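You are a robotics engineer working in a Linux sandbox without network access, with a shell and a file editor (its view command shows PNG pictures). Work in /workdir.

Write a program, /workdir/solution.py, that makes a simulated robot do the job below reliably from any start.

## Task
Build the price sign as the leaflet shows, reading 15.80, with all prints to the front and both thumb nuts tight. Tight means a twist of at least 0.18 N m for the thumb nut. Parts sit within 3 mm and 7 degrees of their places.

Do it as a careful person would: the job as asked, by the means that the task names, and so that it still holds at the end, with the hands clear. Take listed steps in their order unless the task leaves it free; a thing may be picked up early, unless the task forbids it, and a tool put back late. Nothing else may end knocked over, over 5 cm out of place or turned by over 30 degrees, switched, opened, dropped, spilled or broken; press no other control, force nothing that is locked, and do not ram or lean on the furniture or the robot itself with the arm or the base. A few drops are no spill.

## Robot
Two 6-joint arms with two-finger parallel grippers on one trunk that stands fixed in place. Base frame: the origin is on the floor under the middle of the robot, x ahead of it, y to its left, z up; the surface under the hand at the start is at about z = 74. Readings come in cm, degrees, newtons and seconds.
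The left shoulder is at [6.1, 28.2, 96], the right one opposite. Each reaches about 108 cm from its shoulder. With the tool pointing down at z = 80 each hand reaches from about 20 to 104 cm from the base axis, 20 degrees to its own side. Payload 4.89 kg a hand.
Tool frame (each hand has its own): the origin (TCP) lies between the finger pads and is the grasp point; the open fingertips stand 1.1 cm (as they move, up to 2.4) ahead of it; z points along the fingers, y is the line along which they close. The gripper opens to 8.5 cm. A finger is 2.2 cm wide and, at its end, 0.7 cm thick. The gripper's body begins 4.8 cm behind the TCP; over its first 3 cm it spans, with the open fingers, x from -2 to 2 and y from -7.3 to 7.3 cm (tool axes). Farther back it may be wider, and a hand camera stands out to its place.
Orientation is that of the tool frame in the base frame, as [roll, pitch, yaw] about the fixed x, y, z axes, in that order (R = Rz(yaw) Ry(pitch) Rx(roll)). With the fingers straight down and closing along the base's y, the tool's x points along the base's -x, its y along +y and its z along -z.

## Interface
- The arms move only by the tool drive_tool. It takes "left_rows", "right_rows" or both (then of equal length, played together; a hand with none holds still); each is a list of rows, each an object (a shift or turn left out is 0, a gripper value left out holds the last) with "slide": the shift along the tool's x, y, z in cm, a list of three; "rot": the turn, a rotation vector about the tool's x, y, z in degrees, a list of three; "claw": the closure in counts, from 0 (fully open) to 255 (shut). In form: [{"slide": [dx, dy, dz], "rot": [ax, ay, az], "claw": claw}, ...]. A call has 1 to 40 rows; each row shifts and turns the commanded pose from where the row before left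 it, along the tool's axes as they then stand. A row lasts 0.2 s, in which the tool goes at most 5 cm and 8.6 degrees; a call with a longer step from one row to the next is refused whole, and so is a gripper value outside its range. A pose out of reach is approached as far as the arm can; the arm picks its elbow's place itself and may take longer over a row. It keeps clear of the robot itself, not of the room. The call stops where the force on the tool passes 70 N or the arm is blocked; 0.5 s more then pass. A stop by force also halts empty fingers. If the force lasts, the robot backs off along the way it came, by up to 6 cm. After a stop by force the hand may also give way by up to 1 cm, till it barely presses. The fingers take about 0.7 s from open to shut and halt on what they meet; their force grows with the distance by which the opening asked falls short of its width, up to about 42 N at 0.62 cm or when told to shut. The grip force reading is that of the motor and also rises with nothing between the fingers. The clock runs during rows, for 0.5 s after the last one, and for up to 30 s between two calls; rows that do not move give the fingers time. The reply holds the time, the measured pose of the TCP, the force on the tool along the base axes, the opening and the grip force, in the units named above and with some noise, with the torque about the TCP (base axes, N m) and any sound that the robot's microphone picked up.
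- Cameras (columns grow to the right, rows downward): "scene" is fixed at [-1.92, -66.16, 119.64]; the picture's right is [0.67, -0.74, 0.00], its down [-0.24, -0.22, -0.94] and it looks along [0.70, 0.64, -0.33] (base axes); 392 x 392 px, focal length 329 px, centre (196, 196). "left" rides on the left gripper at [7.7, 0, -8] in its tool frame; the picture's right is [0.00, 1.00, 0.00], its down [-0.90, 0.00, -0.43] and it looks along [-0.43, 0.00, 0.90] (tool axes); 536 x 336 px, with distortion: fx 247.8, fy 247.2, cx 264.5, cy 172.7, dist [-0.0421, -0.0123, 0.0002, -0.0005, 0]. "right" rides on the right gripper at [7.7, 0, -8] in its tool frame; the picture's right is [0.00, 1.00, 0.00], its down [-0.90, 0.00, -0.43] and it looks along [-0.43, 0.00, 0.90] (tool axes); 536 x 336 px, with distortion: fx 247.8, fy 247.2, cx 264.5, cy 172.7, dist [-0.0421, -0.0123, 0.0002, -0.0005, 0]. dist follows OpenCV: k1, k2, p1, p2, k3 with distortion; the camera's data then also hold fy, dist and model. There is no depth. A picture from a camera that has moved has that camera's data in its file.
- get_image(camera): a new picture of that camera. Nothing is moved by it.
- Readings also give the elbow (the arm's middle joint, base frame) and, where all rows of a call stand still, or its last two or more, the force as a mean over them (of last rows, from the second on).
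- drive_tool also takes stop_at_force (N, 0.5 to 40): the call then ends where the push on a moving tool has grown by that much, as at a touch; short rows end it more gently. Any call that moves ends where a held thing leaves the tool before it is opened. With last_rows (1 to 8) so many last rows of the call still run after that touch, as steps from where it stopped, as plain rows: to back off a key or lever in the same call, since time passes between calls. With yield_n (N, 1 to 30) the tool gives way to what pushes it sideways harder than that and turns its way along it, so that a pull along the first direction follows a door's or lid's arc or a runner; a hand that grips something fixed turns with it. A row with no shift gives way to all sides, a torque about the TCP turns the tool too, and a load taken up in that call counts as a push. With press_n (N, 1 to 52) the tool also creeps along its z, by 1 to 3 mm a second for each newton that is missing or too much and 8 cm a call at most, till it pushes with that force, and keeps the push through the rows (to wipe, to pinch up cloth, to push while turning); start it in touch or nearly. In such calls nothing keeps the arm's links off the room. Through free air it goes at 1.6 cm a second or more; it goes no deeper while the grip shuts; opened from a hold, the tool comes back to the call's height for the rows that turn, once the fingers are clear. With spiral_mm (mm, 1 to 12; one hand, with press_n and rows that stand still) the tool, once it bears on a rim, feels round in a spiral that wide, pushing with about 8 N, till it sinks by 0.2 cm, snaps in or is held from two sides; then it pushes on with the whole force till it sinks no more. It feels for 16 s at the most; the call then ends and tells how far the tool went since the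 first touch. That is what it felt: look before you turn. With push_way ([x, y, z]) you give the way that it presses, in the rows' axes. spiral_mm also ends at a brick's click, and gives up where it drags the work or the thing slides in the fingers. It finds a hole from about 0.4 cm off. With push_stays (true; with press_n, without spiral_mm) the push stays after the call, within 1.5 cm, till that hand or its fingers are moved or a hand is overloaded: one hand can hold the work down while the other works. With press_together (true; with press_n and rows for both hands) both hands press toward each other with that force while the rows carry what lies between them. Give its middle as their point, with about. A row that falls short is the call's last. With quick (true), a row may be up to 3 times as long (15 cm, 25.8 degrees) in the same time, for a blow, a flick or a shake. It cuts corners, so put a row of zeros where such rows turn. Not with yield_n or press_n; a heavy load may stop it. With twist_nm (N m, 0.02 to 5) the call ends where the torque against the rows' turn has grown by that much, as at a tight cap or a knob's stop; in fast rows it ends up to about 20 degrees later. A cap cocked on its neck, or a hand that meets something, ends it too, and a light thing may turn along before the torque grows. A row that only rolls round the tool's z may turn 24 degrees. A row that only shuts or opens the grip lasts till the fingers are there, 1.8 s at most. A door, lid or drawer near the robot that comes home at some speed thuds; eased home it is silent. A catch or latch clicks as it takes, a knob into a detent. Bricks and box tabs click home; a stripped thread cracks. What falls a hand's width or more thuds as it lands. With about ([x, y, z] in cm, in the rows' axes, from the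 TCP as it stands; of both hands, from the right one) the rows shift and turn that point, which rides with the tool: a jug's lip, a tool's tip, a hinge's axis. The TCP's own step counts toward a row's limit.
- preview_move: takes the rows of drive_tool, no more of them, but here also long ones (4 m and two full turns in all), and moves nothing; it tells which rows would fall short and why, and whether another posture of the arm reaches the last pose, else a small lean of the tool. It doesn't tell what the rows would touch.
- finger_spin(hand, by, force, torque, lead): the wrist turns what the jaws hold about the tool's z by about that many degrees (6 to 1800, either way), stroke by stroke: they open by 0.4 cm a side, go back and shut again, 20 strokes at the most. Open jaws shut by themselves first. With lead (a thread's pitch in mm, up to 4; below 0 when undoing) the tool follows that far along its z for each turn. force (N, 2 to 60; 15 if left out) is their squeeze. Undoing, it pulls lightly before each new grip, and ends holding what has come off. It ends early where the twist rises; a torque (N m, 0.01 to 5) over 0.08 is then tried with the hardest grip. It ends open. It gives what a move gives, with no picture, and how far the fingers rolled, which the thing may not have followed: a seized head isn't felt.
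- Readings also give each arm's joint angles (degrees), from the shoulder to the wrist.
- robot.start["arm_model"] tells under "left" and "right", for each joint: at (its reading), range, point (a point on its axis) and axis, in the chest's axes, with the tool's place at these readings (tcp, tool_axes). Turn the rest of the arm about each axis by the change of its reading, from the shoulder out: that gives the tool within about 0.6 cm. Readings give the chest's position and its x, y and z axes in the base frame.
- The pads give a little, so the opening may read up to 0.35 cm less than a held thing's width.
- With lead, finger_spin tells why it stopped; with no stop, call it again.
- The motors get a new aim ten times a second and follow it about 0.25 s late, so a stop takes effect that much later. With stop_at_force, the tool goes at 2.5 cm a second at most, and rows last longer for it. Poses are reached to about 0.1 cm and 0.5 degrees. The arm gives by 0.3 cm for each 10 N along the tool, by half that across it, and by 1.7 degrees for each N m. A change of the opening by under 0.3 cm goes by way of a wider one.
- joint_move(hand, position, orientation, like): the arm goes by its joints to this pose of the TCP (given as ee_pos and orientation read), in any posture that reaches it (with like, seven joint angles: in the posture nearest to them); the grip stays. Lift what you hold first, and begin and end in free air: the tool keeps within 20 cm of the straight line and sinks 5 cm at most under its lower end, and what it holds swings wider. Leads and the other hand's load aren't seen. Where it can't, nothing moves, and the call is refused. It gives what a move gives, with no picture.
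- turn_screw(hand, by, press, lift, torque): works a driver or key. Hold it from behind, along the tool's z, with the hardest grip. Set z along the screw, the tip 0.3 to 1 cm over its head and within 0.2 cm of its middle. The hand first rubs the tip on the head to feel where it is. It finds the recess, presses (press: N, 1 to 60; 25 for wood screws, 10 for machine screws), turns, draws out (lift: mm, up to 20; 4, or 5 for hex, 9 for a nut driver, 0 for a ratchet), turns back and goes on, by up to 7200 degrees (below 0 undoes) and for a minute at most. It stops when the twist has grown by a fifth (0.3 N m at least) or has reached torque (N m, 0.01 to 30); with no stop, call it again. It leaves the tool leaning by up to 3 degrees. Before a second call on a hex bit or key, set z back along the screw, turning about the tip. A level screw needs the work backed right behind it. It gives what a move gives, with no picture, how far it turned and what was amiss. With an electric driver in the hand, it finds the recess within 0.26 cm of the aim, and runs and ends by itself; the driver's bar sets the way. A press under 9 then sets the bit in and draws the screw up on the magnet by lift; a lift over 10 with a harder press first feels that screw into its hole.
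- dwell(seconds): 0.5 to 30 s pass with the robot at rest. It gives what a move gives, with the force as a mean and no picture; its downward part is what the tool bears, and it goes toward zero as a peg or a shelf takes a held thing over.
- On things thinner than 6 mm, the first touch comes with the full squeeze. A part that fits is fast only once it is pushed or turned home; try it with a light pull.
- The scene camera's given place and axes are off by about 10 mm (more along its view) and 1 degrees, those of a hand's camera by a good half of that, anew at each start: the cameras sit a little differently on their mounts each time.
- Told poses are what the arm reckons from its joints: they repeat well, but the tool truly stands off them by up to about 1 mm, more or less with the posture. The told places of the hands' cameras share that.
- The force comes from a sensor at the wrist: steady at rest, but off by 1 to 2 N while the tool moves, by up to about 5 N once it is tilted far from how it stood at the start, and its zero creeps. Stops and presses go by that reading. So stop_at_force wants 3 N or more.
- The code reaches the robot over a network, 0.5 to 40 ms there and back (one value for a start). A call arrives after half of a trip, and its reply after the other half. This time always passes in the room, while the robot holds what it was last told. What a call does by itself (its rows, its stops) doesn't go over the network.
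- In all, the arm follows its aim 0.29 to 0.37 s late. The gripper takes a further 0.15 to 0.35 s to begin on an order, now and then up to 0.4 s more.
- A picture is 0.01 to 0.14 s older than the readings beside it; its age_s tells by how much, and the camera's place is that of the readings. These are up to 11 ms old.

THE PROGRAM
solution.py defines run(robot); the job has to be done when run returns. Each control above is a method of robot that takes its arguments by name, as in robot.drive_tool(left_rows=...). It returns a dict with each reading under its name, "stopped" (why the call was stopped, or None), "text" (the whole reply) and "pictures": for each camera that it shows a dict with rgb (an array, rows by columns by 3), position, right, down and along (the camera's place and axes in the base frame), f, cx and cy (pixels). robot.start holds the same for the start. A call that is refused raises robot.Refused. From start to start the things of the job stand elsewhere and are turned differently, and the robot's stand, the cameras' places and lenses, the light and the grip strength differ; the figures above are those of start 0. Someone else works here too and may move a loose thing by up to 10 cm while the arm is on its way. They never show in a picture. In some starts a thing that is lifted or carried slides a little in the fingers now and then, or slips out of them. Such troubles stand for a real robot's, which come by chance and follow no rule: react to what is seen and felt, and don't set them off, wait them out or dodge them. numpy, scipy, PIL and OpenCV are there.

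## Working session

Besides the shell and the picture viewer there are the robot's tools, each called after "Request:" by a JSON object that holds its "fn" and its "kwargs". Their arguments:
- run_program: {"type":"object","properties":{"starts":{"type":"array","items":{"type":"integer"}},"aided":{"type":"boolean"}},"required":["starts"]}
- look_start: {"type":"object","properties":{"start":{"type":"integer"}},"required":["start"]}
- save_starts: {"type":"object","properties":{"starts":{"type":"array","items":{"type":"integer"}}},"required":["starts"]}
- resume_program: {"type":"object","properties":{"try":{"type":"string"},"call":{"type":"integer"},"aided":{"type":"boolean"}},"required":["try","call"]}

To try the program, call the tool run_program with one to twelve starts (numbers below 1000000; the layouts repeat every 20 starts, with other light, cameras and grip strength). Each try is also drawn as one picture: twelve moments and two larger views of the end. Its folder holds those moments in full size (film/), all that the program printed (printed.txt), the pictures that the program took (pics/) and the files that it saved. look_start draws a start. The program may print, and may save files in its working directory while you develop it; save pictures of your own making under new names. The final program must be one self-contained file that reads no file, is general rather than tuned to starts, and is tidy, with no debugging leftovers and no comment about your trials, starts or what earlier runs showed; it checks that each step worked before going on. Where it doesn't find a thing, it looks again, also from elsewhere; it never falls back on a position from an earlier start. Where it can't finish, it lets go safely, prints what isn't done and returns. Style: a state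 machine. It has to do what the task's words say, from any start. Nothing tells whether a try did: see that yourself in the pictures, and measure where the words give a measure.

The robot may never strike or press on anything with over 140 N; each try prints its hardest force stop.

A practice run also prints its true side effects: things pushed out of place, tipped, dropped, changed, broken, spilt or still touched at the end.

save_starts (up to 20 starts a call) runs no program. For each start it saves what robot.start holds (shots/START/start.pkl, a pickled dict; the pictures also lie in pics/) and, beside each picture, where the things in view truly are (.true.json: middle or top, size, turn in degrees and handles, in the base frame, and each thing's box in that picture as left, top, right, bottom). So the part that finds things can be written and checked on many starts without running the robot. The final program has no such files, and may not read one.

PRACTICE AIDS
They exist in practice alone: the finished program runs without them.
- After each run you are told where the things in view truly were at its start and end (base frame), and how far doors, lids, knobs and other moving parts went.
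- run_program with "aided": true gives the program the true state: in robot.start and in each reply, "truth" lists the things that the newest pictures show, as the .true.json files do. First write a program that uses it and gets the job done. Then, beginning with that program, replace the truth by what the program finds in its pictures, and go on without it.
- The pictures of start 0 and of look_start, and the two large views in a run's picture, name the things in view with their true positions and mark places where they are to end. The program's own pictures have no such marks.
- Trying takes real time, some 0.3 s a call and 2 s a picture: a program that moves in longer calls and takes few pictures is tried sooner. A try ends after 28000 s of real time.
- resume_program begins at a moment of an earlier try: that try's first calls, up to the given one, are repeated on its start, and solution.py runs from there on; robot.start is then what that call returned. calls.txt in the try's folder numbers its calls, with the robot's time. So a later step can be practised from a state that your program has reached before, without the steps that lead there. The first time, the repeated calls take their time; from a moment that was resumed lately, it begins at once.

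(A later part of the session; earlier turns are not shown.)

```bash
cd /workdir; cat src/e_arm.py; cat tools/dev.py tools/truth.py tools/mont.py
```

```text
# ---------------------------------------------------------------- arms

class Trouble(Exception):
    """A step did not go as planned."""


def say(*words):
    print(*words, flush=True)


class Chain:
    """The joints of one arm."""

    def __init__(self, model, chest):
        self.used = [k for k, axis in enumerate(model['axis']) if any(axis)]
        self.rest, self.range = (np.array(model[key], float)[self.used] for key in ('at', 'range'))
        self.points = apply(chest, np.array(model['point'])[self.used])
        self.axes = np.array(model['axis'], float)[self.used] @ chest[:3, :3].T
        self.axes /= np.linalg.norm(self.axes, axis=1, keepdims=True)
        self.tool = chest @ frame(model['tcp'], Rotation.from_matrix(np.array(model['tool_axes']).T).as_matrix())
        self.range[:, 0] += 3
        self.range[:, 1] -= 3
        self.range[2, 0] += 9

    def forward(self, joints):
        turns = Rotation.from_rotvec(self.axes * np.radians(joints - self.rest)[:, None]).as_matrix()
        R, t = np.eye(3), np.zeros(3)
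        points, axes = np.empty((6, 3)), np.empty((6, 3))
        for k in range(6):
            points[k], axes[k] = R @ self.points[k] + t, R @ self.axes[k]
            R = R @ turns[k]
            t = points[k] - R @ self.points[k]
        return frame(t, R) @ self.tool, points, axes

    def solve(self, goal, joints):
        """The joints next to the given ones that reach the goal, and their places; None if there are none."""
        for _ in range(25):
            T, points, axes = self.forward(joints)
            error = np.r_[goal[:3, 3] - T[:3, 3], 20 * cv2.Rodrigues(goal[:3, :3] @ T[:3, :3].T)[0].ravel()]
            if np.abs(error).max() < 0.05:
                inside = (joints > self.range[:, 0]).all() and (joints < self.range[:, 1]).all()
                return (joints, points) if inside else None
            J = np.r_[np.cross(axes, T[:3, 3] - points).T, 20 * axes.T]
            step = np.degrees(np.linalg.solve(J.T @ J + 0.5 * np.eye(6), J.T @ error))
            joints = joints + step * min(1.0, 25 / np.abs(step).max())
        return None


def hand_balls(opening):
    """The hand, its camera and its wrist as balls (x, y, z, radius) in the tool frame."""
    tip, y = finger_tip(opening), opening / 2
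    half = [(x, y + 0.35, tip - z, 0.38) for x in (-0.75, 0.75) for z in (0.38, 1.2, 2.1, 3.0)]
    half += [(0, y + 0.6, tip - z, 0.85) for z in (1.6, 2.8)]
    half += [(x, y + 1.1, tip - 4.4, 1.1) for x in (-1, 1)]
    half += [(0, min(y + 2.8, 5.8), tip - 5.8, 1.6), (0, 5.2, -7.8, 2.0), (0, 2.8, -6.9, 2.0)]
    balls = half + [(x, -y, z, r) for x, y, z, r in half]
    balls += [(0, 0, -z, 4.1) for z in (11.7, 14.5, 17.5, 20.5)]
    return np.array(balls + [(0, 0, -6.9, 2.0), (8.1, 0, -9.0, 2.4), (5, 0, -11, 1.6)])


def bounds(solids):
    """The lowest and the highest corner of a box round the solids."""
    signs = np.array([(x, y, z) for x in (-1, 1) for y in (-1, 1) for z in (-1, 1)])
    corners = np.vstack([apply(s.pose, signs * s.half) for s in solids])
    return corners.min(0), corners.max(0)


def body_balls(body):
    low, high = bounds(body.solids)
    grid = np.meshgrid(*(np.linspace(a + 0.15, b - 0.15, max(2, int((b - a) / 1.2) + 1)) for a, b in zip(low, high)))
    points = apply(body.pose, np.stack(grid, -1).reshape(-1, 3))
    return np.c_[points, np.full(len(points), 0.15)]


class Obstacles:
    """Boxes to keep clear of, and the table."""

    def __init__(self, bodies, floor):
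        boxes = [(b.pose, *bounds(b.solids)) for b in bodies]
        frames = np.array([inv(T @ frame((low + high) / 2)) for T, low, high in boxes]).reshape(-1, 4, 4)
        self.turns, self.shifts = frames[:, :3, :3].transpose(0, 2, 1), frames[:, None, :3, 3]
        self.halves = np.array([(high - low) / 2 for _, low, high in boxes]).reshape(-1, 1, 3)
        self.floor = floor

    def clearance(self, balls):
        outside = np.abs(balls[:, :3] @ self.turns + self.shifts) - self.halves
        distance = np.linalg.norm(np.maximum(outside, 0), axis=2) + np.minimum(outside.max(2), 0)
        return (distance.min(0, initial=99.0) - balls[:, 3]).min()

    def height(self, balls):
        return (balls[:, 2] - balls[:, 3]).min() - self.floor


def between(A, B, count):
    """count poses from A to B, without A."""
    spin = Rotation.from_matrix(A[:3, :3].T @ B[:3, :3]).as_rotvec()
    return [frame(A[:3, 3] + (B[:3, 3] - A[:3, 3]) * k / count,
                  A[:3, :3] @ Rotation.from_rotvec(spin * k / count).as_matrix()) for k in range(1, count + 1)]


def line(A, B, stride=3.5, swing=8.0):
    distance, angle = gap(A, B)
    return between(A, B, max(1, int(np.ceil(max(distance / stride, angle / swing) - 1e-6))))


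def heading(T):
    """The turn of a hand about the vertical; 0 has its camera toward the robot."""
    return float(np.degrees(np.arctan2(-T[0, 1], T[1, 1])))


def sweep(A, B, about):
    """Poses from A to B on a straight line, turning by the given angle about the vertical."""
    lean = frame(rot=(turn('z', -about) @ B)[:3, :3], pos=B[:3, 3])
    distance, angle = gap(A, lean)
    count = max(1, int(np.ceil(max(distance / 3.5, (angle + abs(about)) / 8.0))))
    return [frame(T[:3, 3], turn('z', about * (k + 1) / count)[:3, :3] @ T[:3, :3])
            for k, T in enumerate(between(A, lean, count))]


class Arm:
    """One arm with its hand and camera."""

    def __init__(self, robot, side):
        self.robot, self.side = robot, side
        start = robot.start
        self.chain = Chain(start['arm_model'][side], frame(start['chest position'], np.array(start['chest axes']).T))
        self.read(start)
        self.aim = self.pose
        self.load = None
        self.floor = TABLE_HEIGHT
        picture = robot.get_image(camera=side)['pictures'][side]
        axes = Rotation.from_matrix(np.column_stack([picture[k] for k in ('right', 'down', 'along')])).as_matrix()
        self.camera = Camera(picture, inv(self.pose) @ frame(picture['position'], axes))

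    def read(self, reply):
        def value(name):
            return np.array(reply[f'{self.side}_{name}'], float)

        self.pose = frame(value('ee_pos'), Rotation.from_euler('xyz', value('orientation'), degrees=True).as_matrix())
        self.opening, self.squeeze = float(value('opening')), float(value('gripper_force'))
        self.force, self.torque = value('ft_force'), value('torque')
        self.joints = value('joint angles')[self.chain.used]
        self.stopped, self.text = reply['stopped'], reply['text']

    def look(self):
        rgb = self.robot.get_image(camera=self.side)['pictures'][self.side]['rgb']
        return View(self.camera, rgb, self.pose, finger_solids(self.opening))

    def drive(self, rows, **options):
        self.read(self.robot.drive_tool(**{f'{self.side}_rows': rows}, **options))
        if self.stopped:
            self.aim = self.pose

    def follow(self, path, **options):
        """Go through the poses, one a row. False if something stopped the arm."""
        for first in range(0, len(path), 40):
            rows = []
            for T in path[first:first + 40]:
                step = frame_step(inv(self.aim) @ T)
                rows.append({'slide': step[:3].tolist(), 'rot': np.degrees(step[3:]).tolist()})
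                self.aim = T
            self.drive(rows, **options)
            if self.stopped:
                return False
            distance, angle = gap(self.aim, self.pose)
            if distance > 1.0 or angle > 3.0:
                self.aim, self.stopped = self.pose, 'the arm fell short'
                return False
        return True

    def slide(self, goal, stride=3.5, **options):
        return self.follow(line(self.aim, goal, stride), **options)

    def feel(self, goal, force=6.0, stride=0.1):
        """Creep to the goal. False if the hand met something on the way."""
        return self.slide(goal, stride, stop_at_force=force)

    def rest(self):
        self.drive([{}, {}, {}])

    def settle(self, goal, point=(0, 0, 0), within=0.03):
        """Work against the joints' friction till the point (tool frame) is at its goal, seen from above."""
        for attempt in range(8):
            miss = apply(goal, point) - apply(self.pose, point)
            spin = Rotation.from_matrix(goal[:3, :3] @ self.pose[:3, :3].T).as_rotvec()
            square = np.degrees(np.abs(spin)).max() < 0.25 + 0.03 * attempt
            if square and np.hypot(*miss[:2]) < within * (1 + 0.1 * attempt) and abs(miss[2]) < 0.12:
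                break
            gain = 1.0 if np.linalg.norm(miss) > 0.15 else 0.7
            centre = frame(apply(self.aim, point))
            nudge = step_frame(np.r_[gain * miss, (0.0 if square else gain) * spin])
            if not self.slide(centre @ nudge @ inv(centre) @ self.aim, 1.0):
                raise Trouble(f'the {self.side} arm was stopped: {self.stopped}')

    def open(self, width=8.5):
        self.drive([{'claw': int(np.clip(round((8.53 - width) / 0.0334), 0, 255))}])

    def shut(self):
        self.drive([{'claw': 255}])

    def balls(self, T, joint_places, opening=None, load=None):
        balls = hand_balls(self.opening if opening is None else opening)
        if load is not None:
            balls = np.vstack([balls, load])
        elbow, wrist, cross = joint_places[2:5]
        links = [(*(wrist + (elbow - wrist) * k / 5), 4.8) for k in range(4)]
        links += [(*p, 4.8) for p in (cross, (cross + wrist) / 2, apply(T, (0, 0, -24.2)))]
        return np.vstack([np.c_[apply(T, balls[:, :3]), balls[:, 3]], links])

    def reach(self, goal):
        """The joints and their places at the goal; None if it is out of reach."""
        joints = self.joints.copy()
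        bearing = np.degrees(np.arctan2(*(goal[:2, 3] - self.chain.points[0, :2])[::-1]))
        pan = bearing * self.chain.axes[0, 2]
        roll = wrap(pan - heading(goal) * self.chain.axes[0, 2])
        joints[[0, 1, 2, 3, 4, 5]] = pan, 15, 90, 105, 90, np.clip(roll, -150, 150)
        for extra in (0, -360, 360):
            found = self.chain.solve(goal, joints + [0, 0, 0, 0, 0, extra])
            if found is not None or abs(roll) < 130:
                break
        return found

    def room(self, path, obstacles, joints, enough=-99.0, opening=None):
        """The least clearance along the path, and the joints at its end; (-99, None) if it can't be followed."""
        load = None if self.load is None else body_balls(self.load)
        least = 99.0
        for T in path:
            found = self.chain.solve(T, joints)
            if found is None:
                return -99.0, None
            joints = found[0]
            balls = self.balls(T, found[1], opening, load)
            least = min(least, obstacles.clearance(balls), obstacles.height(balls) + 1.0)
            if least < enough:
                break
        return least, joints

    def route(self, goal, obstacles):
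        """A path to the goal: up, across (round things, if need be) and down. None if there is none."""
        there = self.reach(goal)
        if there is None:
            return None
        start = self.aim
        about = wrap(heading(goal) - heading(start))
        wanted = ((there[0][0] - self.joints[0]) - (there[0][5] - self.joints[5])) * self.chain.axes[0, 2]
        about += 360 * round((wanted - about) / 360)
        first = min(1.2, self.room([start], obstacles, self.joints)[0] - 0.15)
        last = min(1.2, self.room([goal], obstacles, there[0])[0] - 0.15)
        if last < 0:
            return None
        span = goal[:2, 3] - start[:2, 3]
        aside = np.array([-span[1], span[0]]) / max(np.linalg.norm(span), 1e-6)
        level = max(start[2, 3], goal[2, 3])
        options = sorted(((rise, bow) for rise in (0, 2, 4, 7, 10, 14, 19, 25, 31) for bow in (0, -7, 7, -14, 14)),
                         key=lambda option: option[0] + 1.5 * abs(option[1]))
        for rise, bow in options:
            z = level + rise
            high, over = shift(z=z - start[2, 3]) @ start, shift(z=z - goal[2, 3]) @ goal
            across = sweep(high, over, about)
            if bow:
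                middle = shift(*(aside * bow)) @ across[(len(across) - 1) // 2]
                part = about * ((len(across) - 1) // 2 + 1) / len(across)
                across = sweep(high, middle, part) + sweep(middle, over, about - part)
            legs = [(line(start, high), first), (across, 1.2), (line(over, goal), last)]
            joints, path, previous = self.joints, [], start
            for leg, enough in legs:
                fine = [T for A, B in zip([previous] + leg, leg) for T in line(A, B, 1.8, 8.5)]
                least, joints = self.room(fine, obstacles, joints, enough)
                if least < enough:
                    break
                if gap(previous, leg[-1]) > (1e-3, 1e-3):
                    path += leg + [leg[-1]]
                previous = leg[-1]
            else:
                return path or [goal]
        return None

    def travel(self, goal, obstacles):
        path = self.route(goal, obstacles)
        if path is None:
            raise Trouble(f'the {self.side} arm has no free way to {np.round(goal[:3, 3], 1)}')
        if not self.follow(path):
            raise Trouble(f'the {self.side} arm was stopped: {self.stopped}')

    def facing(self, target, yaw, distance, lean=0.0, above=8.0):
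        """The tool pose from which the camera sees the target at that distance, a little above the picture's middle."""
        R = turn('z', yaw) @ turn('y', lean) @ DOWN
        ray = np.array([0, -np.sin(np.radians(above)), np.cos(np.radians(above))])
        return frame(np.asarray(target) - apply(R @ self.camera.mount, ray * distance), R[:3, :3])
import pickle,sys,glob,os,time
import numpy as np,cv2
np.set_printoptions(precision=3,suppress=True,linewidth=200)
for f in sorted(glob.glob('/workdir/src/[a-w]_*.py')): exec(compile(open(f).read(),f,'exec'))
_a=np.radians(25.45)
NOM=frame((7.7,0,-8),np.array([[0,1,0],[-np.cos(_a),0,-np.sin(_a)],[-np.sin(_a),0,np.cos(_a)]]).T)
def campose(p):
    return frame(p['position'],Rotation.from_matrix(np.column_stack([p['right'],p['down'],p['along']])).as_matrix())
def toolpose(r,h): return frame(r[h+'_ee_pos'],Rotation.from_euler('xyz',r[h+'_orientation'],degrees=True).as_matrix())
def crude_fingers(o):
    return [box('unknown',(-1.6,1.8),(s*(o/2-0.4),s*(o/2+1.9)),(-4,2.9-1.2*(o/8.5)**2)) for s in(-1,1)]+[box('unknown',(-2.2,2.2),(s*(o/2-0.4),s*7.6),(-8,-0.6-1.2*(o/8.5)**2)) for s in(-1,1)]
def load(run,src='cam',fingers=None):
    L=pickle.load(open(f'/workdir/runs/{run}/log.pkl','rb')); cams={};V={}
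    for name,h,r,p in L:
        if h=='scene': continue
        cams.setdefault(h,Camera(p,NOM.copy()))
        T=campose(p)@inv(NOM) if src=='cam' or h+'_ee_pos' not in r else toolpose(r,h)
        V[name]=View(cams[h],p['rgb'],T,(fingers or crude_fingers)(r.get(h+'_opening',8.5))); V[name].reading=r; V[name].hand=h
    return cams,V
def draw(view,edges,s=3,crop=None,gamma=0.8):
    im=cv2.resize((255*(view.rgb[...,::-1]/255)**gamma).astype(np.uint8),None,fx=s,fy=s,interpolation=cv2.INTER_CUBIC)
    for e in edges:
        if e.view is not view or not len(e.points): continue
        at,_=e.project(); m=e.misses()
        for p,mm,st in zip(at,m,e.strength):
            c=(0,255,0) if abs(mm)<0.4 and st>.15 else (255,255,0) if abs(mm)<0.8 and st>.15 else (255,0,255) if st>.15 else (255,0,0)
            cv2.circle(im,tuple(np.round(((p+0.5)*s-0.5)*8).astype(int)),8,c,-1,cv2.LINE_AA,3)
    if crop is not None: x0,y0,x1,y1=crop; im=im[y0*s:y1*s,x0*s:x1*s]
    return im
def rectify(view,T,xs,ys,res=40):
    x=np.arange(xs[0],xs[1],1/res);y=np.arange(ys[1],ys[0],-1/res)
    P=np.stack([*np.meshgrid(x,y),np.zeros((len(y),len(x)))],-1)
    return view.sample(view.pixels(apply(T,P)))
def tile_imgs(ims,cols):
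    h=max(i.shape[0] for i in ims); w=max(i.shape[1] for i in ims); rows=(len(ims)+cols-1)//cols
    M=np.zeros((rows*h,cols*w,3),np.uint8)
    for k,i in enumerate(ims):
        r,c=divmod(k,cols); M[r*h:r*h+i.shape[0],c*w:c*w+i.shape[1]]=i
    return M
def geofit(edges,make,p0,free,sig=None):
    """refine named geometry params together with nothing else (poses fixed)"""
    from scipy.optimize import least_squares
    S0=make(p0); loc=[]
    for e in edges:
        l=np.zeros_like(e.points)
        for k in np.unique(e.owner): m=e.owner==k; l[m]=apply(inv(S0[k].pose),e.points[m])/S0[k].half
        loc.append(l)
    def setp(x):
        p={**p0,**dict(zip(free,x))}; S=make(p)
        for e,l in zip(edges,loc):
            for k in np.unique(e.owner): m=e.owner==k; e.points[m]=apply(S[k].pose,l[m]*S[k].half)
        return p
    x0=np.array([p0[k] for k in free])
    def res(x):
        setp(x); return np.concatenate([e.misses()*np.sqrt(e.strength) for e in edges if len(e.points)]+[(x-x0)*3])
    r=least_squares(res,x0,loss='cauchy',f_scale=0.4,diff_step=1e-4,max_nfev=15)
    return setp(r.x)
def bundle(F,makers,p0,free,sig=0.3,lens=None,iters=4):
    """joint refinement of the Fit's unknowns and geometry params. makers: {body: fn(p)->solids}"""
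    edges=[e for e in F.edges if len(e.points)]
    loc={}
    for e in edges:
        if e.body in makers:
            S0=e.body.solids; l=np.zeros_like(e.points)
            for k in np.unique(e.owner): m=e.owner==k; l[m]=apply(inv(S0[k].pose),e.points[m])/S0[k].half
            loc[id(e)]=l
    def setp(p):
        for b,mk in makers.items(): b.solids=mk(p)
        for e in edges:
            if id(e) in loc:
                S=e.body.solids
                for k in np.unique(e.owner): m=e.owner==k; e.points[m]=apply(S[k].pose,loc[id(e)][m]*S[k].half)
        for c,(f0,c0) in (lens or {}).items():
            c.focal=f0*(1+p['df']/100); c.centre=c0+np.array([p['dcx'],p['dcy']])*10
    p=dict(p0); n=6*len(F.unknowns); st=np.concatenate([e.strength for e in edges])
    for it in range(iters):
        setp(p); r=np.concatenate([e.misses() for e in edges]); J=np.zeros((len(r),n+len(free))); o=0
        for e in edges:
            sl=slice(o,o+len(e.points)); o+=len(e.points)
            for k,(thing,_,_) in enumerate(F.unknowns):
                if thing is e.body: J[sl,6*k:6*k+6]=e.slopes(inv(e.view.pose)@e.body.place(e.view))
                elif thing is e.view.camera: J[sl,6*k:6*k+6]=-e.slopes(np.eye(4))
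                elif thing is e.view and not e.body.held: J[sl,6*k:6*k+6]=-e.slopes(inv(e.view.camera.mount))
        for j,name in enumerate(free):
            setp({**p,name:p[name]+1e-3}); J[:,n+j]=(np.concatenate([e.misses() for e in edges])-r)*1e3
        w=st/(1+(r/0.6)**2)**2/0.36; H=J.T@(J*w[:,None]); g=J.T@(r*w)
        for k,(thing,name,al) in enumerate(F.unknowns):
            i=np.arange(6*k,6*k+6); H[i,i]+=1/al**2; g[i]+=frame_step(inv(F.priors[k])@getattr(thing,name))/al**2
        for j,name in enumerate(free): H[n+j,n+j]+=1/sig**2; g[n+j]+=(p[name]-p0[name])/sig**2
        d=-np.linalg.solve(H,g)
        for k,(thing,name,_) in enumerate(F.unknowns): setattr(thing,name,getattr(thing,name)@step_frame(d[6*k:6*k+6]))
        for j,name in enumerate(free): p[name]+=d[n+j]
    setp(p); return p
def mad(F): return round(float(np.median(np.abs(np.concatenate([e.misses()[e.strength>.3] for e in F.edges if len(e.points)])))),3)
def show(p): return {k:round(float(v),3) for k,v in p.items()}
def mnt(c): return np.r_[c.mount[:3,3],np.degrees(frame_step(inv(NOM)@c.mount)[3:])]
M12={'right':[7.744,.448,-8.017,-.007,-.148,-.47],'left':[7.957,.208,-8.119,-.541,.681,-.134]}
def setmount(cams,M=M12):
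    for h,c in cams.items(): c.mount=frame(M[h][:3],NOM[:3,:3]@Rotation.from_rotvec(M[h][3:],degrees=True).as_matrix())
def gridimg(im,xs,ys,res,gain=1.0,gamma=0.8,label=''):
    M=(255*np.clip(im*gain/255,0,1)**gamma).astype(np.uint8)[...,::-1].copy()
    for X in np.arange(np.ceil(xs[0]),xs[1]): u=int((X-xs[0])*res); cv2.line(M,(u,0),(u,10),(255,0,0)); cv2.putText(M,str(int(X)),(u-4,22),0,.4,(255,0,0))
    for Y in np.arange(np.ceil(ys[0]),ys[1]): v=int((ys[1]-Y)*res); cv2.line(M,(0,v),(10,v),(255,0,0)); cv2.putText(M,str(int(Y)),(12,v+4),0,.4,(255,0,0))
    cv2.putText(M,label,(30,M.shape[0]-6),0,.45,(0,255,0)); return M
def rect(v,T,xs,ys,res,**k): return gridimg(rectify(v,T,xs,ys,res),xs,ys,res,**k)
UP=turn('x',90)
import json,sys
for s in range(20):
    T={}
    for c in ('scene','right','left'):
        d=json.load(open(f'shots/{s}/pics/000_{c}.true.json'))
        for t in d['things']:
            T[(t['name'],tuple(t['centre']))]=t
    print(s,'; '.join(f"{k[0].replace('number ','').replace(' tile','')} {t['centre'][0]:.0f},{t['centre'][1]:.0f}@{t['yaw']:.0f}" for k,t in sorted(T.items())), 'z',sorted(T.items())[0][1]['foot_top_z'])
import sys, cv2, numpy as np
# usage: mont.py out scale cols files...
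out=sys.argv[1]; s=float(sys.argv[2]); cols=int(sys.argv[3]); fs=sys.argv[4:]
ims=[cv2.imread(f) for f in fs]
ims=[cv2.resize(i,None,fx=s,fy=s,interpolation=cv2.INTER_CUBIC if s>=1 else cv2.INTER_AREA) for i in ims]
h=max(i.shape[0] for i in ims); w=max(i.shape[1] for i in ims)
rows=(len(ims)+cols-1)//cols
M=np.zeros((rows*h,cols*w,3),np.uint8)
for k,i in enumerate(ims):
    r,c=divmod(k,cols); M[r*h:r*h+i.shape[0],c*w:c*w+i.shape[1]]=i
    cv2.putText(M,'/'.join(fs[k].split('/')[-3:])[-34:],(c*w+3,r*h+12),0,0.4,(0,255,0),1)
cv2.imwrite(out,M)
```

```bash
cd /workdir; cat solution.py lib0.py; python tools/truth.py; cat shots/12/pics/000_right.true.json | head -80; ls start0/pics runs/005_start12
```

```text
import numpy as np, cv2, pickle
from scipy.spatial.transform import Rotation as Rot
DOWN=np.diag([-1.,1,-1])
def Rz(d): return Rot.from_euler('z',d,degrees=True).as_matrix()
def Ry(d): return Rot.from_euler('y',d,degrees=True).as_matrix()
def Rx(d): return Rot.from_euler('x',d,degrees=True).as_matrix()
class Bot:
    def __init__(s,robot):
        s.r=robot; s.last=robot.start; s.log=[]
    def pose(s,h):
        return np.array(s.last[h+'_ee_pos'],float), Rot.from_euler('xyz',s.last[h+'_orientation'],degrees=True).as_matrix()
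    def rows(s,p0,R0,p1,R1,step=4.5,ang=8.0):
        rv=Rot.from_matrix(R0.T@R1).as_rotvec(degrees=True)
        n=int(max(1,np.ceil(np.linalg.norm(p1-p0)/step),np.ceil(np.linalg.norm(rv)/ang)))
        out=[];R=R0;dR=Rot.from_rotvec(rv/n,degrees=True).as_matrix()
        for i in range(n):
            out.append({'slide':(R.T@(p1-p0)/n).tolist(),'rot':(rv/n).tolist()}); R=R@dR
        return out
    def go(s,h,p,R=None,claw=None,step=4.5,**kw):
        p0,R0=s.pose(h)
        if R is None: R=R0
        rows=s.rows(p0,R0,np.array(p,float),R,step)
        if claw is not None: rows[0]['claw']=claw
        while rows:
            s.last=s.r.drive_tool(**{h+'_rows':rows[:40]},**kw); rows=rows[40:]
        p1,R1=s.pose(h)
        if np.linalg.norm(p1-p)>0.3 or s.last['stopped']: print(h,'go',np.round(p,2),'err',np.round(p1-p,2),'ang',np.round(Rot.from_matrix(R1@R.T).as_rotvec(degrees=True),2),s.last['stopped'],'F',s.last[h+'_ft_force'],'op',s.last[h+'_opening'],'t',s.last['clock'],list(s.last.get('pictures',{})))
        return s.last
    def claw(s,h,c,n=1):
        s.last=s.r.drive_tool(**{h+'_rows':[{'claw':c}]*n}); print(h,'claw',c,s.last[h+'_opening'],s.last[h+'_gripper_force'],s.last['clock'])
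    def pic(s,cam,name):
        r=s.r.get_image(camera=cam)
        p=r['pictures'][cam]
        s.log.append((name,cam,{**{k:v for k,v in s.last.items() if k!='pictures'},'truth':r.get('truth')},p))
        return p
    def save(s,name='log.pkl'):
        pickle.dump(s.log,open(name,'wb'))
    def look(s,h,name,target,R,dist,row=0.0):
        # put the camera dist from target, target 'row' degrees above the optical axis
        a=np.radians(-25.45+row)
        d=R@np.array([np.sin(a),0,np.cos(a)])
        c=np.array(target,float)-d*dist
        s.go(h,c-R@np.array([7.7,0,-8]),R)
        return s.pic(h,name)
def run(robot):
    b=Bot(robot); h='right'
    def d(rows,**k):
        b.last=robot.drive_tool(right_rows=rows,**k); r=b.last
        print(rows[0],len(rows),k,'->',r['right_ee_pos'],r['right_orientation'],r['right_ft_force'],r['clock'],r['stopped'])
    print(b.last['right_ee_pos'],b.last['right_orientation'])
    d([{'slide':[0,0,4]}]*3)
    for i in range(2): d([{}])
    d([{}]*5)
    d([{'slide':[0,4,0]}]*3+[{}]*2)
    d([{}])
    d([{'slide':[-4,0,0]}]*3+[{}]*4)
    d([{}])
    for s in (0.02,0.02,0.05,-0.05,-0.05,0.1): d([{'slide':[s,s,s]}])
    d([{'rot':[0,0,8]}]*5); d([{}]); d([{'rot':[0,0,.1]}]); d([{'rot':[.2,.2,.2]}]); d([{'rot':[-.2,-.2,-.2]}]); d([{'rot':[0,0,-20]}]*2)
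    b.go(h,[36,-25,80],DOWN,claw=255); d([{}]*3)
    d([{'slide':[0,0,.1]}]*40,stop_at_force=4); print(b.last['text']); d([{}]*3)
    d([{'slide':[0,0,-1]}]); d([{}]*3)
    d([{'slide':[0,0,.3]}]*10,stop_at_force=4); d([{}]*3)
    d([{'slide':[0,0,-1]}]); d([{}]*3)
    d([{'slide':[0,0,.04]}]*40,stop_at_force=4); d([{}]*3)
    d([{'slide':[0,0,.1]}]); d([{'slide':[0,0,.1]}]); d([{'slide':[0,0,.1]}]); d([{}]*3); d([{}]*3)
    d([{'slide':[0,0,-1]}]); d([{}]*3)
    print(robot.preview_move(right_rows=[{'slide':[-80,0,0]}])['text'])
import numpy as np, cv2, pickle
from scipy.spatial.transform import Rotation as Rot
DOWN=np.diag([-1.,1,-1])
def Rz(d): return Rot.from_euler('z',d,degrees=True).as_matrix()
def Ry(d): return Rot.from_euler('y',d,degrees=True).as_matrix()
def Rx(d): return Rot.from_euler('x',d,degrees=True).as_matrix()
class Bot:
    def __init__(s,robot):
        s.r=robot; s.last=robot.start; s.log=[]
    def pose(s,h):
        return np.array(s.last[h+'_ee_pos'],float), Rot.from_euler('xyz',s.last[h+'_orientation'],degrees=True).as_matrix()
    def rows(s,p0,R0,p1,R1,step=4.5,ang=8.0):
        rv=Rot.from_matrix(R0.T@R1).as_rotvec(degrees=True)
        n=int(max(1,np.ceil(np.linalg.norm(p1-p0)/step),np.ceil(np.linalg.norm(rv)/ang)))
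        out=[];R=R0;dR=Rot.from_rotvec(rv/n,degrees=True).as_matrix()
        for i in range(n):
            out.append({'slide':(R.T@(p1-p0)/n).tolist(),'rot':(rv/n).tolist()}); R=R@dR
        return out
    def go(s,h,p,R=None,claw=None,step=4.5,**kw):
        p0,R0=s.pose(h)
        if R is None: R=R0
        rows=s.rows(p0,R0,np.array(p,float),R,step)
        if claw is not None: rows[0]['claw']=claw
        while rows:
            s.last=s.r.drive_tool(**{h+'_rows':rows[:40]},**kw); rows=rows[40:]
        p1,R1=s.pose(h)
        if np.linalg.norm(p1-p)>0.3 or s.last['stopped']: print(h,'go',np.round(p,2),'err',np.round(p1-p,2),'ang',np.round(Rot.from_matrix(R1@R.T).as_rotvec(degrees=True),2),s.last['stopped'],'F',s.last[h+'_ft_force'],'op',s.last[h+'_opening'],'t',s.last['clock'],list(s.last.get('pictures',{})))
        return s.last
    def claw(s,h,c,n=1):
        s.last=s.r.drive_tool(**{h+'_rows':[{'claw':c}]*n}); print(h,'claw',c,s.last[h+'_opening'],s.last[h+'_gripper_force'],s.last['clock'])
    def pic(s,cam,name):
        r=s.r.get_image(camera=cam)
        p=r['pictures'][cam]
        s.log.append((name,cam,{**{k:v for k,v in s.last.items() if k!='pictures'},'truth':r.get('truth')},p))
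        return p
    def save(s,name='log.pkl'):
        pickle.dump(s.log,open(name,'wb'))
    def look(s,h,name,target,R,dist,row=0.0):
        # put the camera dist from target, target 'row' degrees above the optical axis
        a=np.radians(-25.45+row)
        d=R@np.array([np.sin(a),0,np.cos(a)])
        c=np.array(target,float)-d*dist
        s.go(h,c-R@np.array([7.7,0,-8]),R)
        return s.pic(h,name)
0 decimal point 58,20@-75; grooved post 64,-42@77; grooved post 65,-35@-103; middle bar 54,-4@111; name board 84,-31@-87; eight 74,39@-91; five 74,19@-91; one 56,26@-75; six 52,39@-75; zero 54,33@-75; offer star 86,24@-97; sign base 71,-2@-88; thumb nut 55,-21@-142; thumb nut 77,-21@-175; top rail 80,6@-88; unit 74,32@-91 z [74.8, 81.8]
1 decimal point 44,15@-106; grooved post 55,-35@-79; grooved post 56,-42@101; middle bar 50,-4@104; name board 70,-34@-99; eight 70,44@-106; five 64,25@-106; one 46,21@-106; six 49,34@-106; zero 48,27@-106; offer star 80,32@-60; sign base 64,-4@-92; thumb nut 51,-22@-37; thumb nut 61,-27@-116; top rail 77,6@111; unit 68,38@-106 z [74.8, 81.8]
2 decimal point 57,26@-90; grooved post 56,-38@82; grooved post 57,-32@-98; middle bar 47,-15@-101; name board 81,-29@-100; eight 65,42@-90; five 65,22@-90; one 57,33@-90; six 57,46@-90; zero 57,39@-90; offer star 83,18@-95; sign base 59,-0@-97; thumb nut 62,-22@124; thumb nut 79,-12@10; top rail 71,0@-94; unit 65,36@-90 z [74.8, 81.8]
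3 decimal point 45,22@-91; grooved post 50,-41@78; grooved post 52,-34@-102; middle bar 42,-16@43; name board 76,-34@-101; eight 62,44@-85; five 63,24@-85; one 45,29@-91; three 63,31@-85; zero 45,35@-91; offer star 87,25@-105; sign base 60,0@-91; thumb nut 59,-25@-100; thumb nut 65,-23@-45; top rail 76,2@70; unit 62,38@-85 z [74.8, 81.8]
4 decimal point 68,26@-71; grooved post 67,-40@63; grooved post 71,-34@-117; middle bar 62,12@167; name board 90,-30@-83; eight 75,43@-75; five 80,24@-75; one 65,32@-71; six 61,44@-71; zero 63,38@-71; offer star 88,27@-76; sign base 46,-10@110; thumb nut 70,-8@-25; thumb nut 71,-14@-53; top rail 79,2@-167; unit 77,36@-75 z [74.8, 81.8]
5 decimal point 55,24@-59; grooved post 64,-44@66; grooved post 67,-38@-114; middle bar 45,0@-165; name board 82,-34@-97; eight 69,42@-98; five 67,22@-98; one 52,30@-59; three 68,28@-98; zero 49,36@-59; offer star 80,27@-124; sign base 68,-1@-83; thumb nut 55,-17@-156; thumb nut 61,-25@-103; top rail 79,-1@82; unit 68,35@-98 z [74.8, 81.8]
6 decimal point 42,28@-115; grooved post 39,-20@-84; grooved post 40,-26@96; middle bar 44,4@138; name board 73,-31@-105; eight 65,48@-106; five 60,30@-106; one 45,34@-115; six 50,46@-115; zero 48,40@-115; offer star 77,36@-57; sign base 63,4@-82; thumb nut 56,-22@48; thumb nut 56,-17@-71; top rail 76,12@-83; unit 63,42@-106 z [74.8, 81.8]
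7 decimal point 42,24@-91; grooved post 45,-26@-67; grooved post 47,-33@113; middle bar 44,6@-63; name board 78,-26@-91; eight 64,51@-87; five 65,31@-87; one 42,30@-91; three 65,38@-87; zero 42,37@-91; offer star 80,40@-89; sign base 61,7@-90; thumb nut 72,-3@21; thumb nut 79,-8@30; top rail 77,16@-68; unit 65,44@-87 z [74.8, 81.8]
8 decimal point 52,22@-99; grooved post 57,-37@78; grooved post 58,-30@-102; middle bar 45,-1@27; name board 70,-34@-77; eight 68,43@-89; five 68,24@-89; one 53,28@-99; six 56,41@-99; zero 54,35@-99; offer star 83,29@-55; sign base 65,0@-92; thumb nut 54,-22@-22; thumb nut 61,-21@38; top rail 78,-2@86; unit 68,37@-89 z [74.8, 81.8]
9 decimal point 50,22@-117; grooved post 70,-44@90; grooved post 70,-37@-90; middle bar 42,-1@106; name board 80,-32@-93; eight 67,37@-93; five 66,17@-93; one 52,28@-117; six 58,40@-117; zero 56,34@-117; offer star 79,21@-70; sign base 63,-4@-87; thumb nut 43,-24@-24; thumb nut 70,-27@-17; top rail 79,-2@-77; unit 67,30@-93 z [74.8, 81.8]
10 decimal point 49,23@-62; grooved post 51,-40@-51; grooved post 56,-46@129; middle bar 49,2@77; name board 75,-33@-109; eight 62,41@-92; five 62,22@-92; one 46,29@-62; three 62,28@-92; zero 43,34@-62; offer star 81,30@-102; sign base 64,-2@-90; thumb nut 51,-31@173; thumb nut 56,-23@12; top rail 77,4@-102; unit 62,35@-92 z [74.8, 81.8]
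11 decimal point 59,22@-80; grooved post 60,-36@-67; grooved post 63,-43@113; middle bar 46,-1@36; name board 75,-36@-78; eight 66,43@-84; five 68,23@-84; one 58,28@-80; six 56,41@-80; zero 57,35@-80; offer star 87,21@-78; sign base 71,-3@-88; thumb nut 60,-14@-113; thumb nut 61,-27@170; top rail 80,0@-91; unit 67,36@-84 z [74.8, 81.8]
12 decimal point 50,25@-76; grooved post 41,-40@53; grooved post 45,-34@-127; middle bar 80,0@-85; name board 61,-22@-85; eight 64,34@-95; five 62,14@-95; one 48,31@-76; six 45,44@-76; zero 46,38@-76; offer star 76,20@-103; sign base 48,1@-85; thumb nut 36,-16@-41; thumb nut 48,-25@136; top rail 74,-4@90; unit 63,27@-95 z [74.8, 81.8]
13 decimal point 50,24@-81; grooved post 66,-45@73; grooved post 68,-39@-107; middle bar 44,-0@48; name board 79,-33@-106; eight 71,43@-109; five 64,24@-109; one 49,30@-81; three 66,30@-109; zero 48,37@-81; offer star 82,26@-91; sign base 65,-4@-97; thumb nut 48,-29@-117; thumb nut 54,-14@-97; top rail 78,-1@72; unit 68,36@-109 z [74.8, 81.8]
14 decimal point 59,22@-85; grooved post 55,-44@77; grooved post 56,-37@-103; middle bar 52,-6@-121; name board 79,-32@-82; eight 67,46@-87; five 68,26@-87; one 58,29@-85; six 57,42@-85; zero 58,35@-85; offer star 78,29@-102; sign base 67,-0@-90; thumb nut 38,-18@50; thumb nut 69,-25@116; top rail 78,-2@-91; unit 67,39@-87 z [74.8, 81.8]
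15 decimal point 34,23@-112; grooved post 48,-29@-53; grooved post 52,-35@127; middle bar 36,4@-84; name board 73,-25@-71; eight 65,53@-92; five 64,33@-92; one 37,29@-112; three 64,40@-92; zero 39,36@-112; offer star 78,38@-75; sign base 57,8@-81; thumb nut 43,-1@-33; thumb nut 54,-12@-166; top rail 73,8@66; unit 65,47@-92 z [74.8, 81.8]
16 decimal point 37,22@-111; grooved post 48,-33@85; grooved post 49,-26@-95; middle bar 43,3@27; name board 67,-29@-83; eight 60,48@-87; five 61,28@-87; one 39,28@-111; six 44,40@-111; zero 41,34@-111; offer star 74,32@-104; sign base 64,4@-92; thumb nut 37,-8@57; thumb nut 47,-19@47; top rail 73,10@94; unit 60,41@-87 z [74.8, 81.8]
17 decimal point 54,19@-62; grooved post 59,-34@-80; grooved post 60,-41@100; middle bar 44,-18@96; name board 83,-30@-94; eight 69,37@-90; five 69,17@-90; one 51,25@-62; three 69,23@-90; zero 48,31@-62; offer star 79,30@-105; sign base 48,4@177; thumb nut 62,-21@-107; thumb nut 65,-27@-46; top rail 77,-2@62; unit 69,30@-90 z [74.8, 81.8]
18 decimal point 37,18@-90; grooved post 38,-37@66; grooved post 41,-30@-114; middle bar 38,-8@-89; name board 71,-19@-114; eight 64,50@-96; five 62,30@-96; one 37,25@-90; three 63,37@-96; zero 37,31@-90; offer star 73,31@-109; sign base 56,1@-97; thumb nut 45,-13@164; thumb nut 46,-19@150; top rail 71,8@-115; unit 63,43@-96 z [74.8, 81.8]
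19 decimal point 47,24@-114; grooved post 52,-44@64; grooved post 55,-38@-116; middle bar 38,-8@-17; name board 74,-34@-97; eight 64,42@-85; five 66,22@-85; one 50,30@-114; six 55,42@-114; zero 53,36@-114; offer star 73,32@-105; sign base 60,1@-87; thumb nut 35,-23@26; thumb nut 42,-20@-69; top rail 72,-1@-95; unit 64,36@-85 z [74.8, 81.8]
{"time_s": 0.0, "things": [{"name": "sign base", "centre": [48.4, 0.6, 76.2], "size": [30.4, 9.0, 4.4], "yaw": -85.0, "tilt": 0, "foot_top_z": [74.0, 78.4], "box": [263, 31, 474, 111]}, {"name": "number one tile", "centre": [48.1, 31.2, 78.3], "size": [3.4, 0.9, 7.0], "yaw": -76.0, "tilt": 0, "foot_top_z": [74.8, 81.8], "box": [525, 74, 573, 96]}, {"name": "number five tile", "centre": [62.0, 14.1, 78.3], "size": [3.4, 0.9, 7.0], "yaw": -95.0, "tilt": 0, "foot_top_z": [74.8, 81.8], "box": [415, 153, 458, 174]}, {"name": "decimal point tile", "centre": [49.7, 24.8, 78.3], "size": [1.6, 0.9, 7.0], "yaw": -76.0, "tilt": 0, "foot_top_z": [74.8, 81.8], "box": [496, 84, 541, 100]}, {"name": "number eight tile", "centre": [63.8, 33.8, 78.3], "size": [3.4, 0.9, 7.0], "yaw": -95.0, "tilt": 0, "foot_top_z": [74.8, 81.8], "box": [508, 163, 553, 185]}, {"name": "number zero tile", "centre": [46.5, 37.6, 78.3], "size": [3.4, 0.9, 7.0], "yaw": -76.0, "tilt": 0, "foot_top_z": [74.8, 81.8], "box": [553, 69, 581, 95]}, {"name": "unit tile", "centre": [63.3, 27.3, 78.3], "size": [4.2, 0.8, 7.0], "yaw": -95.0, "tilt": 0, "foot_top_z": [74.8, 81.8], "box": [478, 160, 528, 182]}, {"name": "grooved post", "centre": [44.8, -34.5, 84.0], "size": [2.0, 2.0, 18.4], "yaw": -127.0, "tilt": 0, "foot_top_z": [74.8, 93.2], "box": [33, 23, 138, 62]}, {"name": "grooved post", "centre": [40.6, -40.2, 84.0], "size": [2.0, 2.0, 18.4], "yaw": 53.0, "tilt": 0, "foot_top_z":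 [74.8, 93.2], "box": [-26, -27, 97, 46]}, {"name": "middle bar", "centre": [79.5, 0.3, 74.7], "size": [25.6, 1.8, 1.4], "yaw": -85.0, "tilt": 0, "foot_top_z": [74.0, 75.4], "box": [275, 223, 398, 240]}, {"name": "name board", "centre": [61.3, -22.1, 78.4], "size": [25.6, 0.4, 7.2], "yaw": -85.0, "tilt": 0, "foot_top_z": [74.8, 82.0], "box": [133, 144, 300, 173]}, {"name": "top rail", "centre": [74.3, -4.0, 75.3], "size": [29.2, 2.4, 2.6], "yaw": 90.0, "tilt": 0, "foot_top_z": [74.0, 76.6], "box": [244, 203, 392, 218]}, {"name": "offer star", "centre": [76.4, 20.2, 79.2], "size": [7.2, 0.4, 8.8], "yaw": -103.0, "tilt": 0, "foot_top_z": [74.8, 83.6], "box": [428, 220, 468, 250]}, {"name": "thumb nut", "centre": [36.5, -16.0, 74.8], "size": [2.6, 2.6, 1.6], "yaw": -41.0, "tilt": 0, "foot_top_z": [74.0, 75.6], "box": [246, -31, 264, -7]}, {"name": "thumb nut", "centre": [48.4, -25.3, 74.8], "size": [2.6, 2.6, 1.6], "yaw": 136.0, "tilt": 0, "foot_top_z": [74.0, 75.6], "box": [187, 62, 206, 80]}, {"name": "number six tile", "centre": [44.9, 44.0, 78.3], "size": [3.4, 0.9, 7.0], "yaw": -76.0, "tilt": 0, "foot_top_z": [74.8, 81.8], "box": [555, 67, 573, 102]}]}runs/005_start12:
calls.txt
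film
film.png
log.pkl
pics
printed.txt
solution.py

start0/pics:
000_left.json
000_left.png
000_right.json
000_right.png
000_scene.json
000_scene.png
```

Request:
{"fn": "look_start", "kwargs": {"start": 12}}

```text
clock: 0.0
left_ee_pos: [45.81, 32.32, 108.19]
left_orientation: [-180.0, 0.0, -180.0]
left_ft_force: [0.0, 0.0, 0.0]
left_torque: [0.0, 0.0, 0.0]
left_opening: 8.53
left_gripper_force: 0.1
left_joint angles: [-5.5, -13.9, 0.0, 111.0, 97.1, 90.0, -5.4]
left_elbow: [-4.11, 40.3, 137.31]
right_ee_pos: [54.03, -14.94, 108.0]
right_orientation: [179.9, 0.0, 179.9]
right_ft_force: [0.0, 0.0, 0.0]
right_torque: [0.0, 0.0, 0.0]
right_opening: 8.53
right_gripper_force: 0.0
right_joint angles: [15.3, 6.4, 0.0, 92.5, 98.9, 89.9, 15.3]
right_elbow: [10.38, -40.09, 138.21]
chest position: [0.0, -0.02, 96.0]
chest axes: [[1.0, 0.0, 0.0], [0.0, 1.0, 0.0], [0.0, 0.0, 1.0]]
pictures: runs/007_start12/pics/000_scene.png, runs/007_start12/pics/000_right.png, runs/007_start12/pics/000_left.png
```

```bash
cd /workdir; python tools/mont.py v/m.png 1.6 2 runs/007_start12/pics/000_scene.png runs/007_start12/pics/000_right.png runs/007_start12/pics/000_left.png; cat tools/t6.py; cat tools/t2.py; cat runs/005_start12/calls.txt | head -20
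```

```text
exec(open('/workdir/tools/dev.py').read())
class R:
    start=pickle.load(open('shots/12/start.pkl','rb'))
    def get_image(s,camera): return s.start
L=pickle.load(open('runs/005_start12/log.pkl','rb'))
arms={h:Arm(R(),h) for h in('left','right')}
for name,h,r,p in L[::4]:
    a=arms[h]; q=np.array(r[h+'_joint angles'])[a.chain.used]; T=toolpose(r,h)
    t=time.time(); f=a.reach(T)
    print(name,h,np.round(gap(a.chain.forward(q)[0],T),2),round(heading(T)),q,None if f is None else np.round(f[0]-q,1),round(time.time()-t,3))
exec(open('/workdir/tools/dev.py').read())
def make(p):
    S=[box('orange',both(p['L']),both(p['W'],p['oy']),(p['z0'],p['H'])),box('white',both(p['ll']),both(p['lw'],p['ly']),(p['lz']-0.01,p['lz']))]
    for s in(-1,1):
        S+=[box('black',both(p['so'],s*p['sx']),both(p['so']),(p['H2'],p['sh'])), box('unknown',both(2.2,s*p['sx']),both(2.2),(p['sh']-0.1,p['sh']+.01))]
    S+=[box('black',both(23.4),both(p['pw']),(p['H2'],p['ph'])),box('unknown',both(23.8),both(0.8),(p['ph']-0.1,p['ph']+.01))]
    return S
p=dict(L=30.25,W=8.88,H=1.5,H2=1.5,z0=0.3,oy=0,lz=1.65,ll=10,lw=1.25,ly=-3.41,so=2.86,sx=13.3,sh=4.4,pw=1.48,ph=2.8,df=0,dcx=0,dcy=0)
cams,V=load('004_start12','tool')
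views=[v for n,v in V.items() if '_b' in n]
base=Body(make(p),planar(48.4,0.6,74,-85.4))
lens={c:(c.focal.copy(),c.centre.copy()) for c in cams.values()}
F=Fit(views,{base:spread(2,2,.01,.01,.01,5)},mount=spread(1,1,1,2,2,2),reaches=(16,10,6,3),spacing=6)
for ex in ([],['df','dcx','dcy']):
  for it in range(3):
    for v in views: v.slip=np.eye(4)
    F=Fit(views,{base:spread(2,2,.1,.1,.1,5)},mount=spread(1,1,1,2,2,2),slip=spread(.03,.03,.03,.06,.06,.06),reaches=(2.5,),spacing=4)
    p=bundle(F,{base:make},p,['L','W','H','H2','oy','z0','lz','ll','lw','ly','so','sx','pw','ph']+ex,lens=lens)
  print(F.support(base),'mad',mad(F),'base',base.pose[:3,3],yaw_of(base.pose),tilt_of(base.pose)); print([mnt(c) for c in cams.values()]); print(show(p))
  if not ex:
    ims=[]
    for z in (p['ph'],4.4,4.1):
        R=np.array([rectify(v,base.pose@shift(z=z),(-15.5,15.5),(-1.8,1.8),60) for v in views if np.linalg.norm(v.pose[:3,3]-base.pose[:3,3])<27])
        im=np.median(R,0); ims.append(im)
    for z,im in zip((2.8,),ims):
        g=im[...,2]; row=g[108-15:108+15].mean(0); x=np.arange(len(row))/60-15.5
        d=np.gradient(row); from scipy.signal import find_peaks
        print('rise',x[find_peaks(d,height=0.6,distance=15)[0]]); print('fall',x[find_peaks(-d,height=0.6,distance=15)[0]])
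        col=g[:,int((15.5+3)*60):int((15.5+6)*60)].mean(1); y=1.8-np.arange(len(col))/60; d=np.gradient(col)
        print('y',y[find_peaks(np.abs(d),height=0.4,distance=8)[0]])
    M=np.vstack(ims); M=(255*np.clip(M/140,0,1)**0.8).astype(np.uint8)[...,::-1].copy()
    for X in range(-15,16): cv2.line(M,(int((X+15.5)*60),0),(int((X+15.5)*60),12),(255,255,255)); cv2.putText(M,str(X),(int((X+15.5)*60)-8,28),0,.45,(255,255,255))
    cv2.imwrite('v/a.png',M)
1 1.3 s drive_tool
2 3.4 s drive_tool
3 3.4 s get_image
4 4.3 s drive_tool
5 4.3 s get_image
6 5.4 s drive_tool
7 5.4 s get_image
8 7.2 s drive_tool
9 7.3 s get_image
10 9.2 s drive_tool
11 9.2 s get_image
12 11.2 s drive_tool
13 11.2 s get_image
14 12.7 s drive_tool
15 12.7 s get_image
16 16.8 s drive_tool
17 16.8 s get_image
18 18.7 s drive_tool
19 18.7 s get_image
20 21.4 s drive_tool
```

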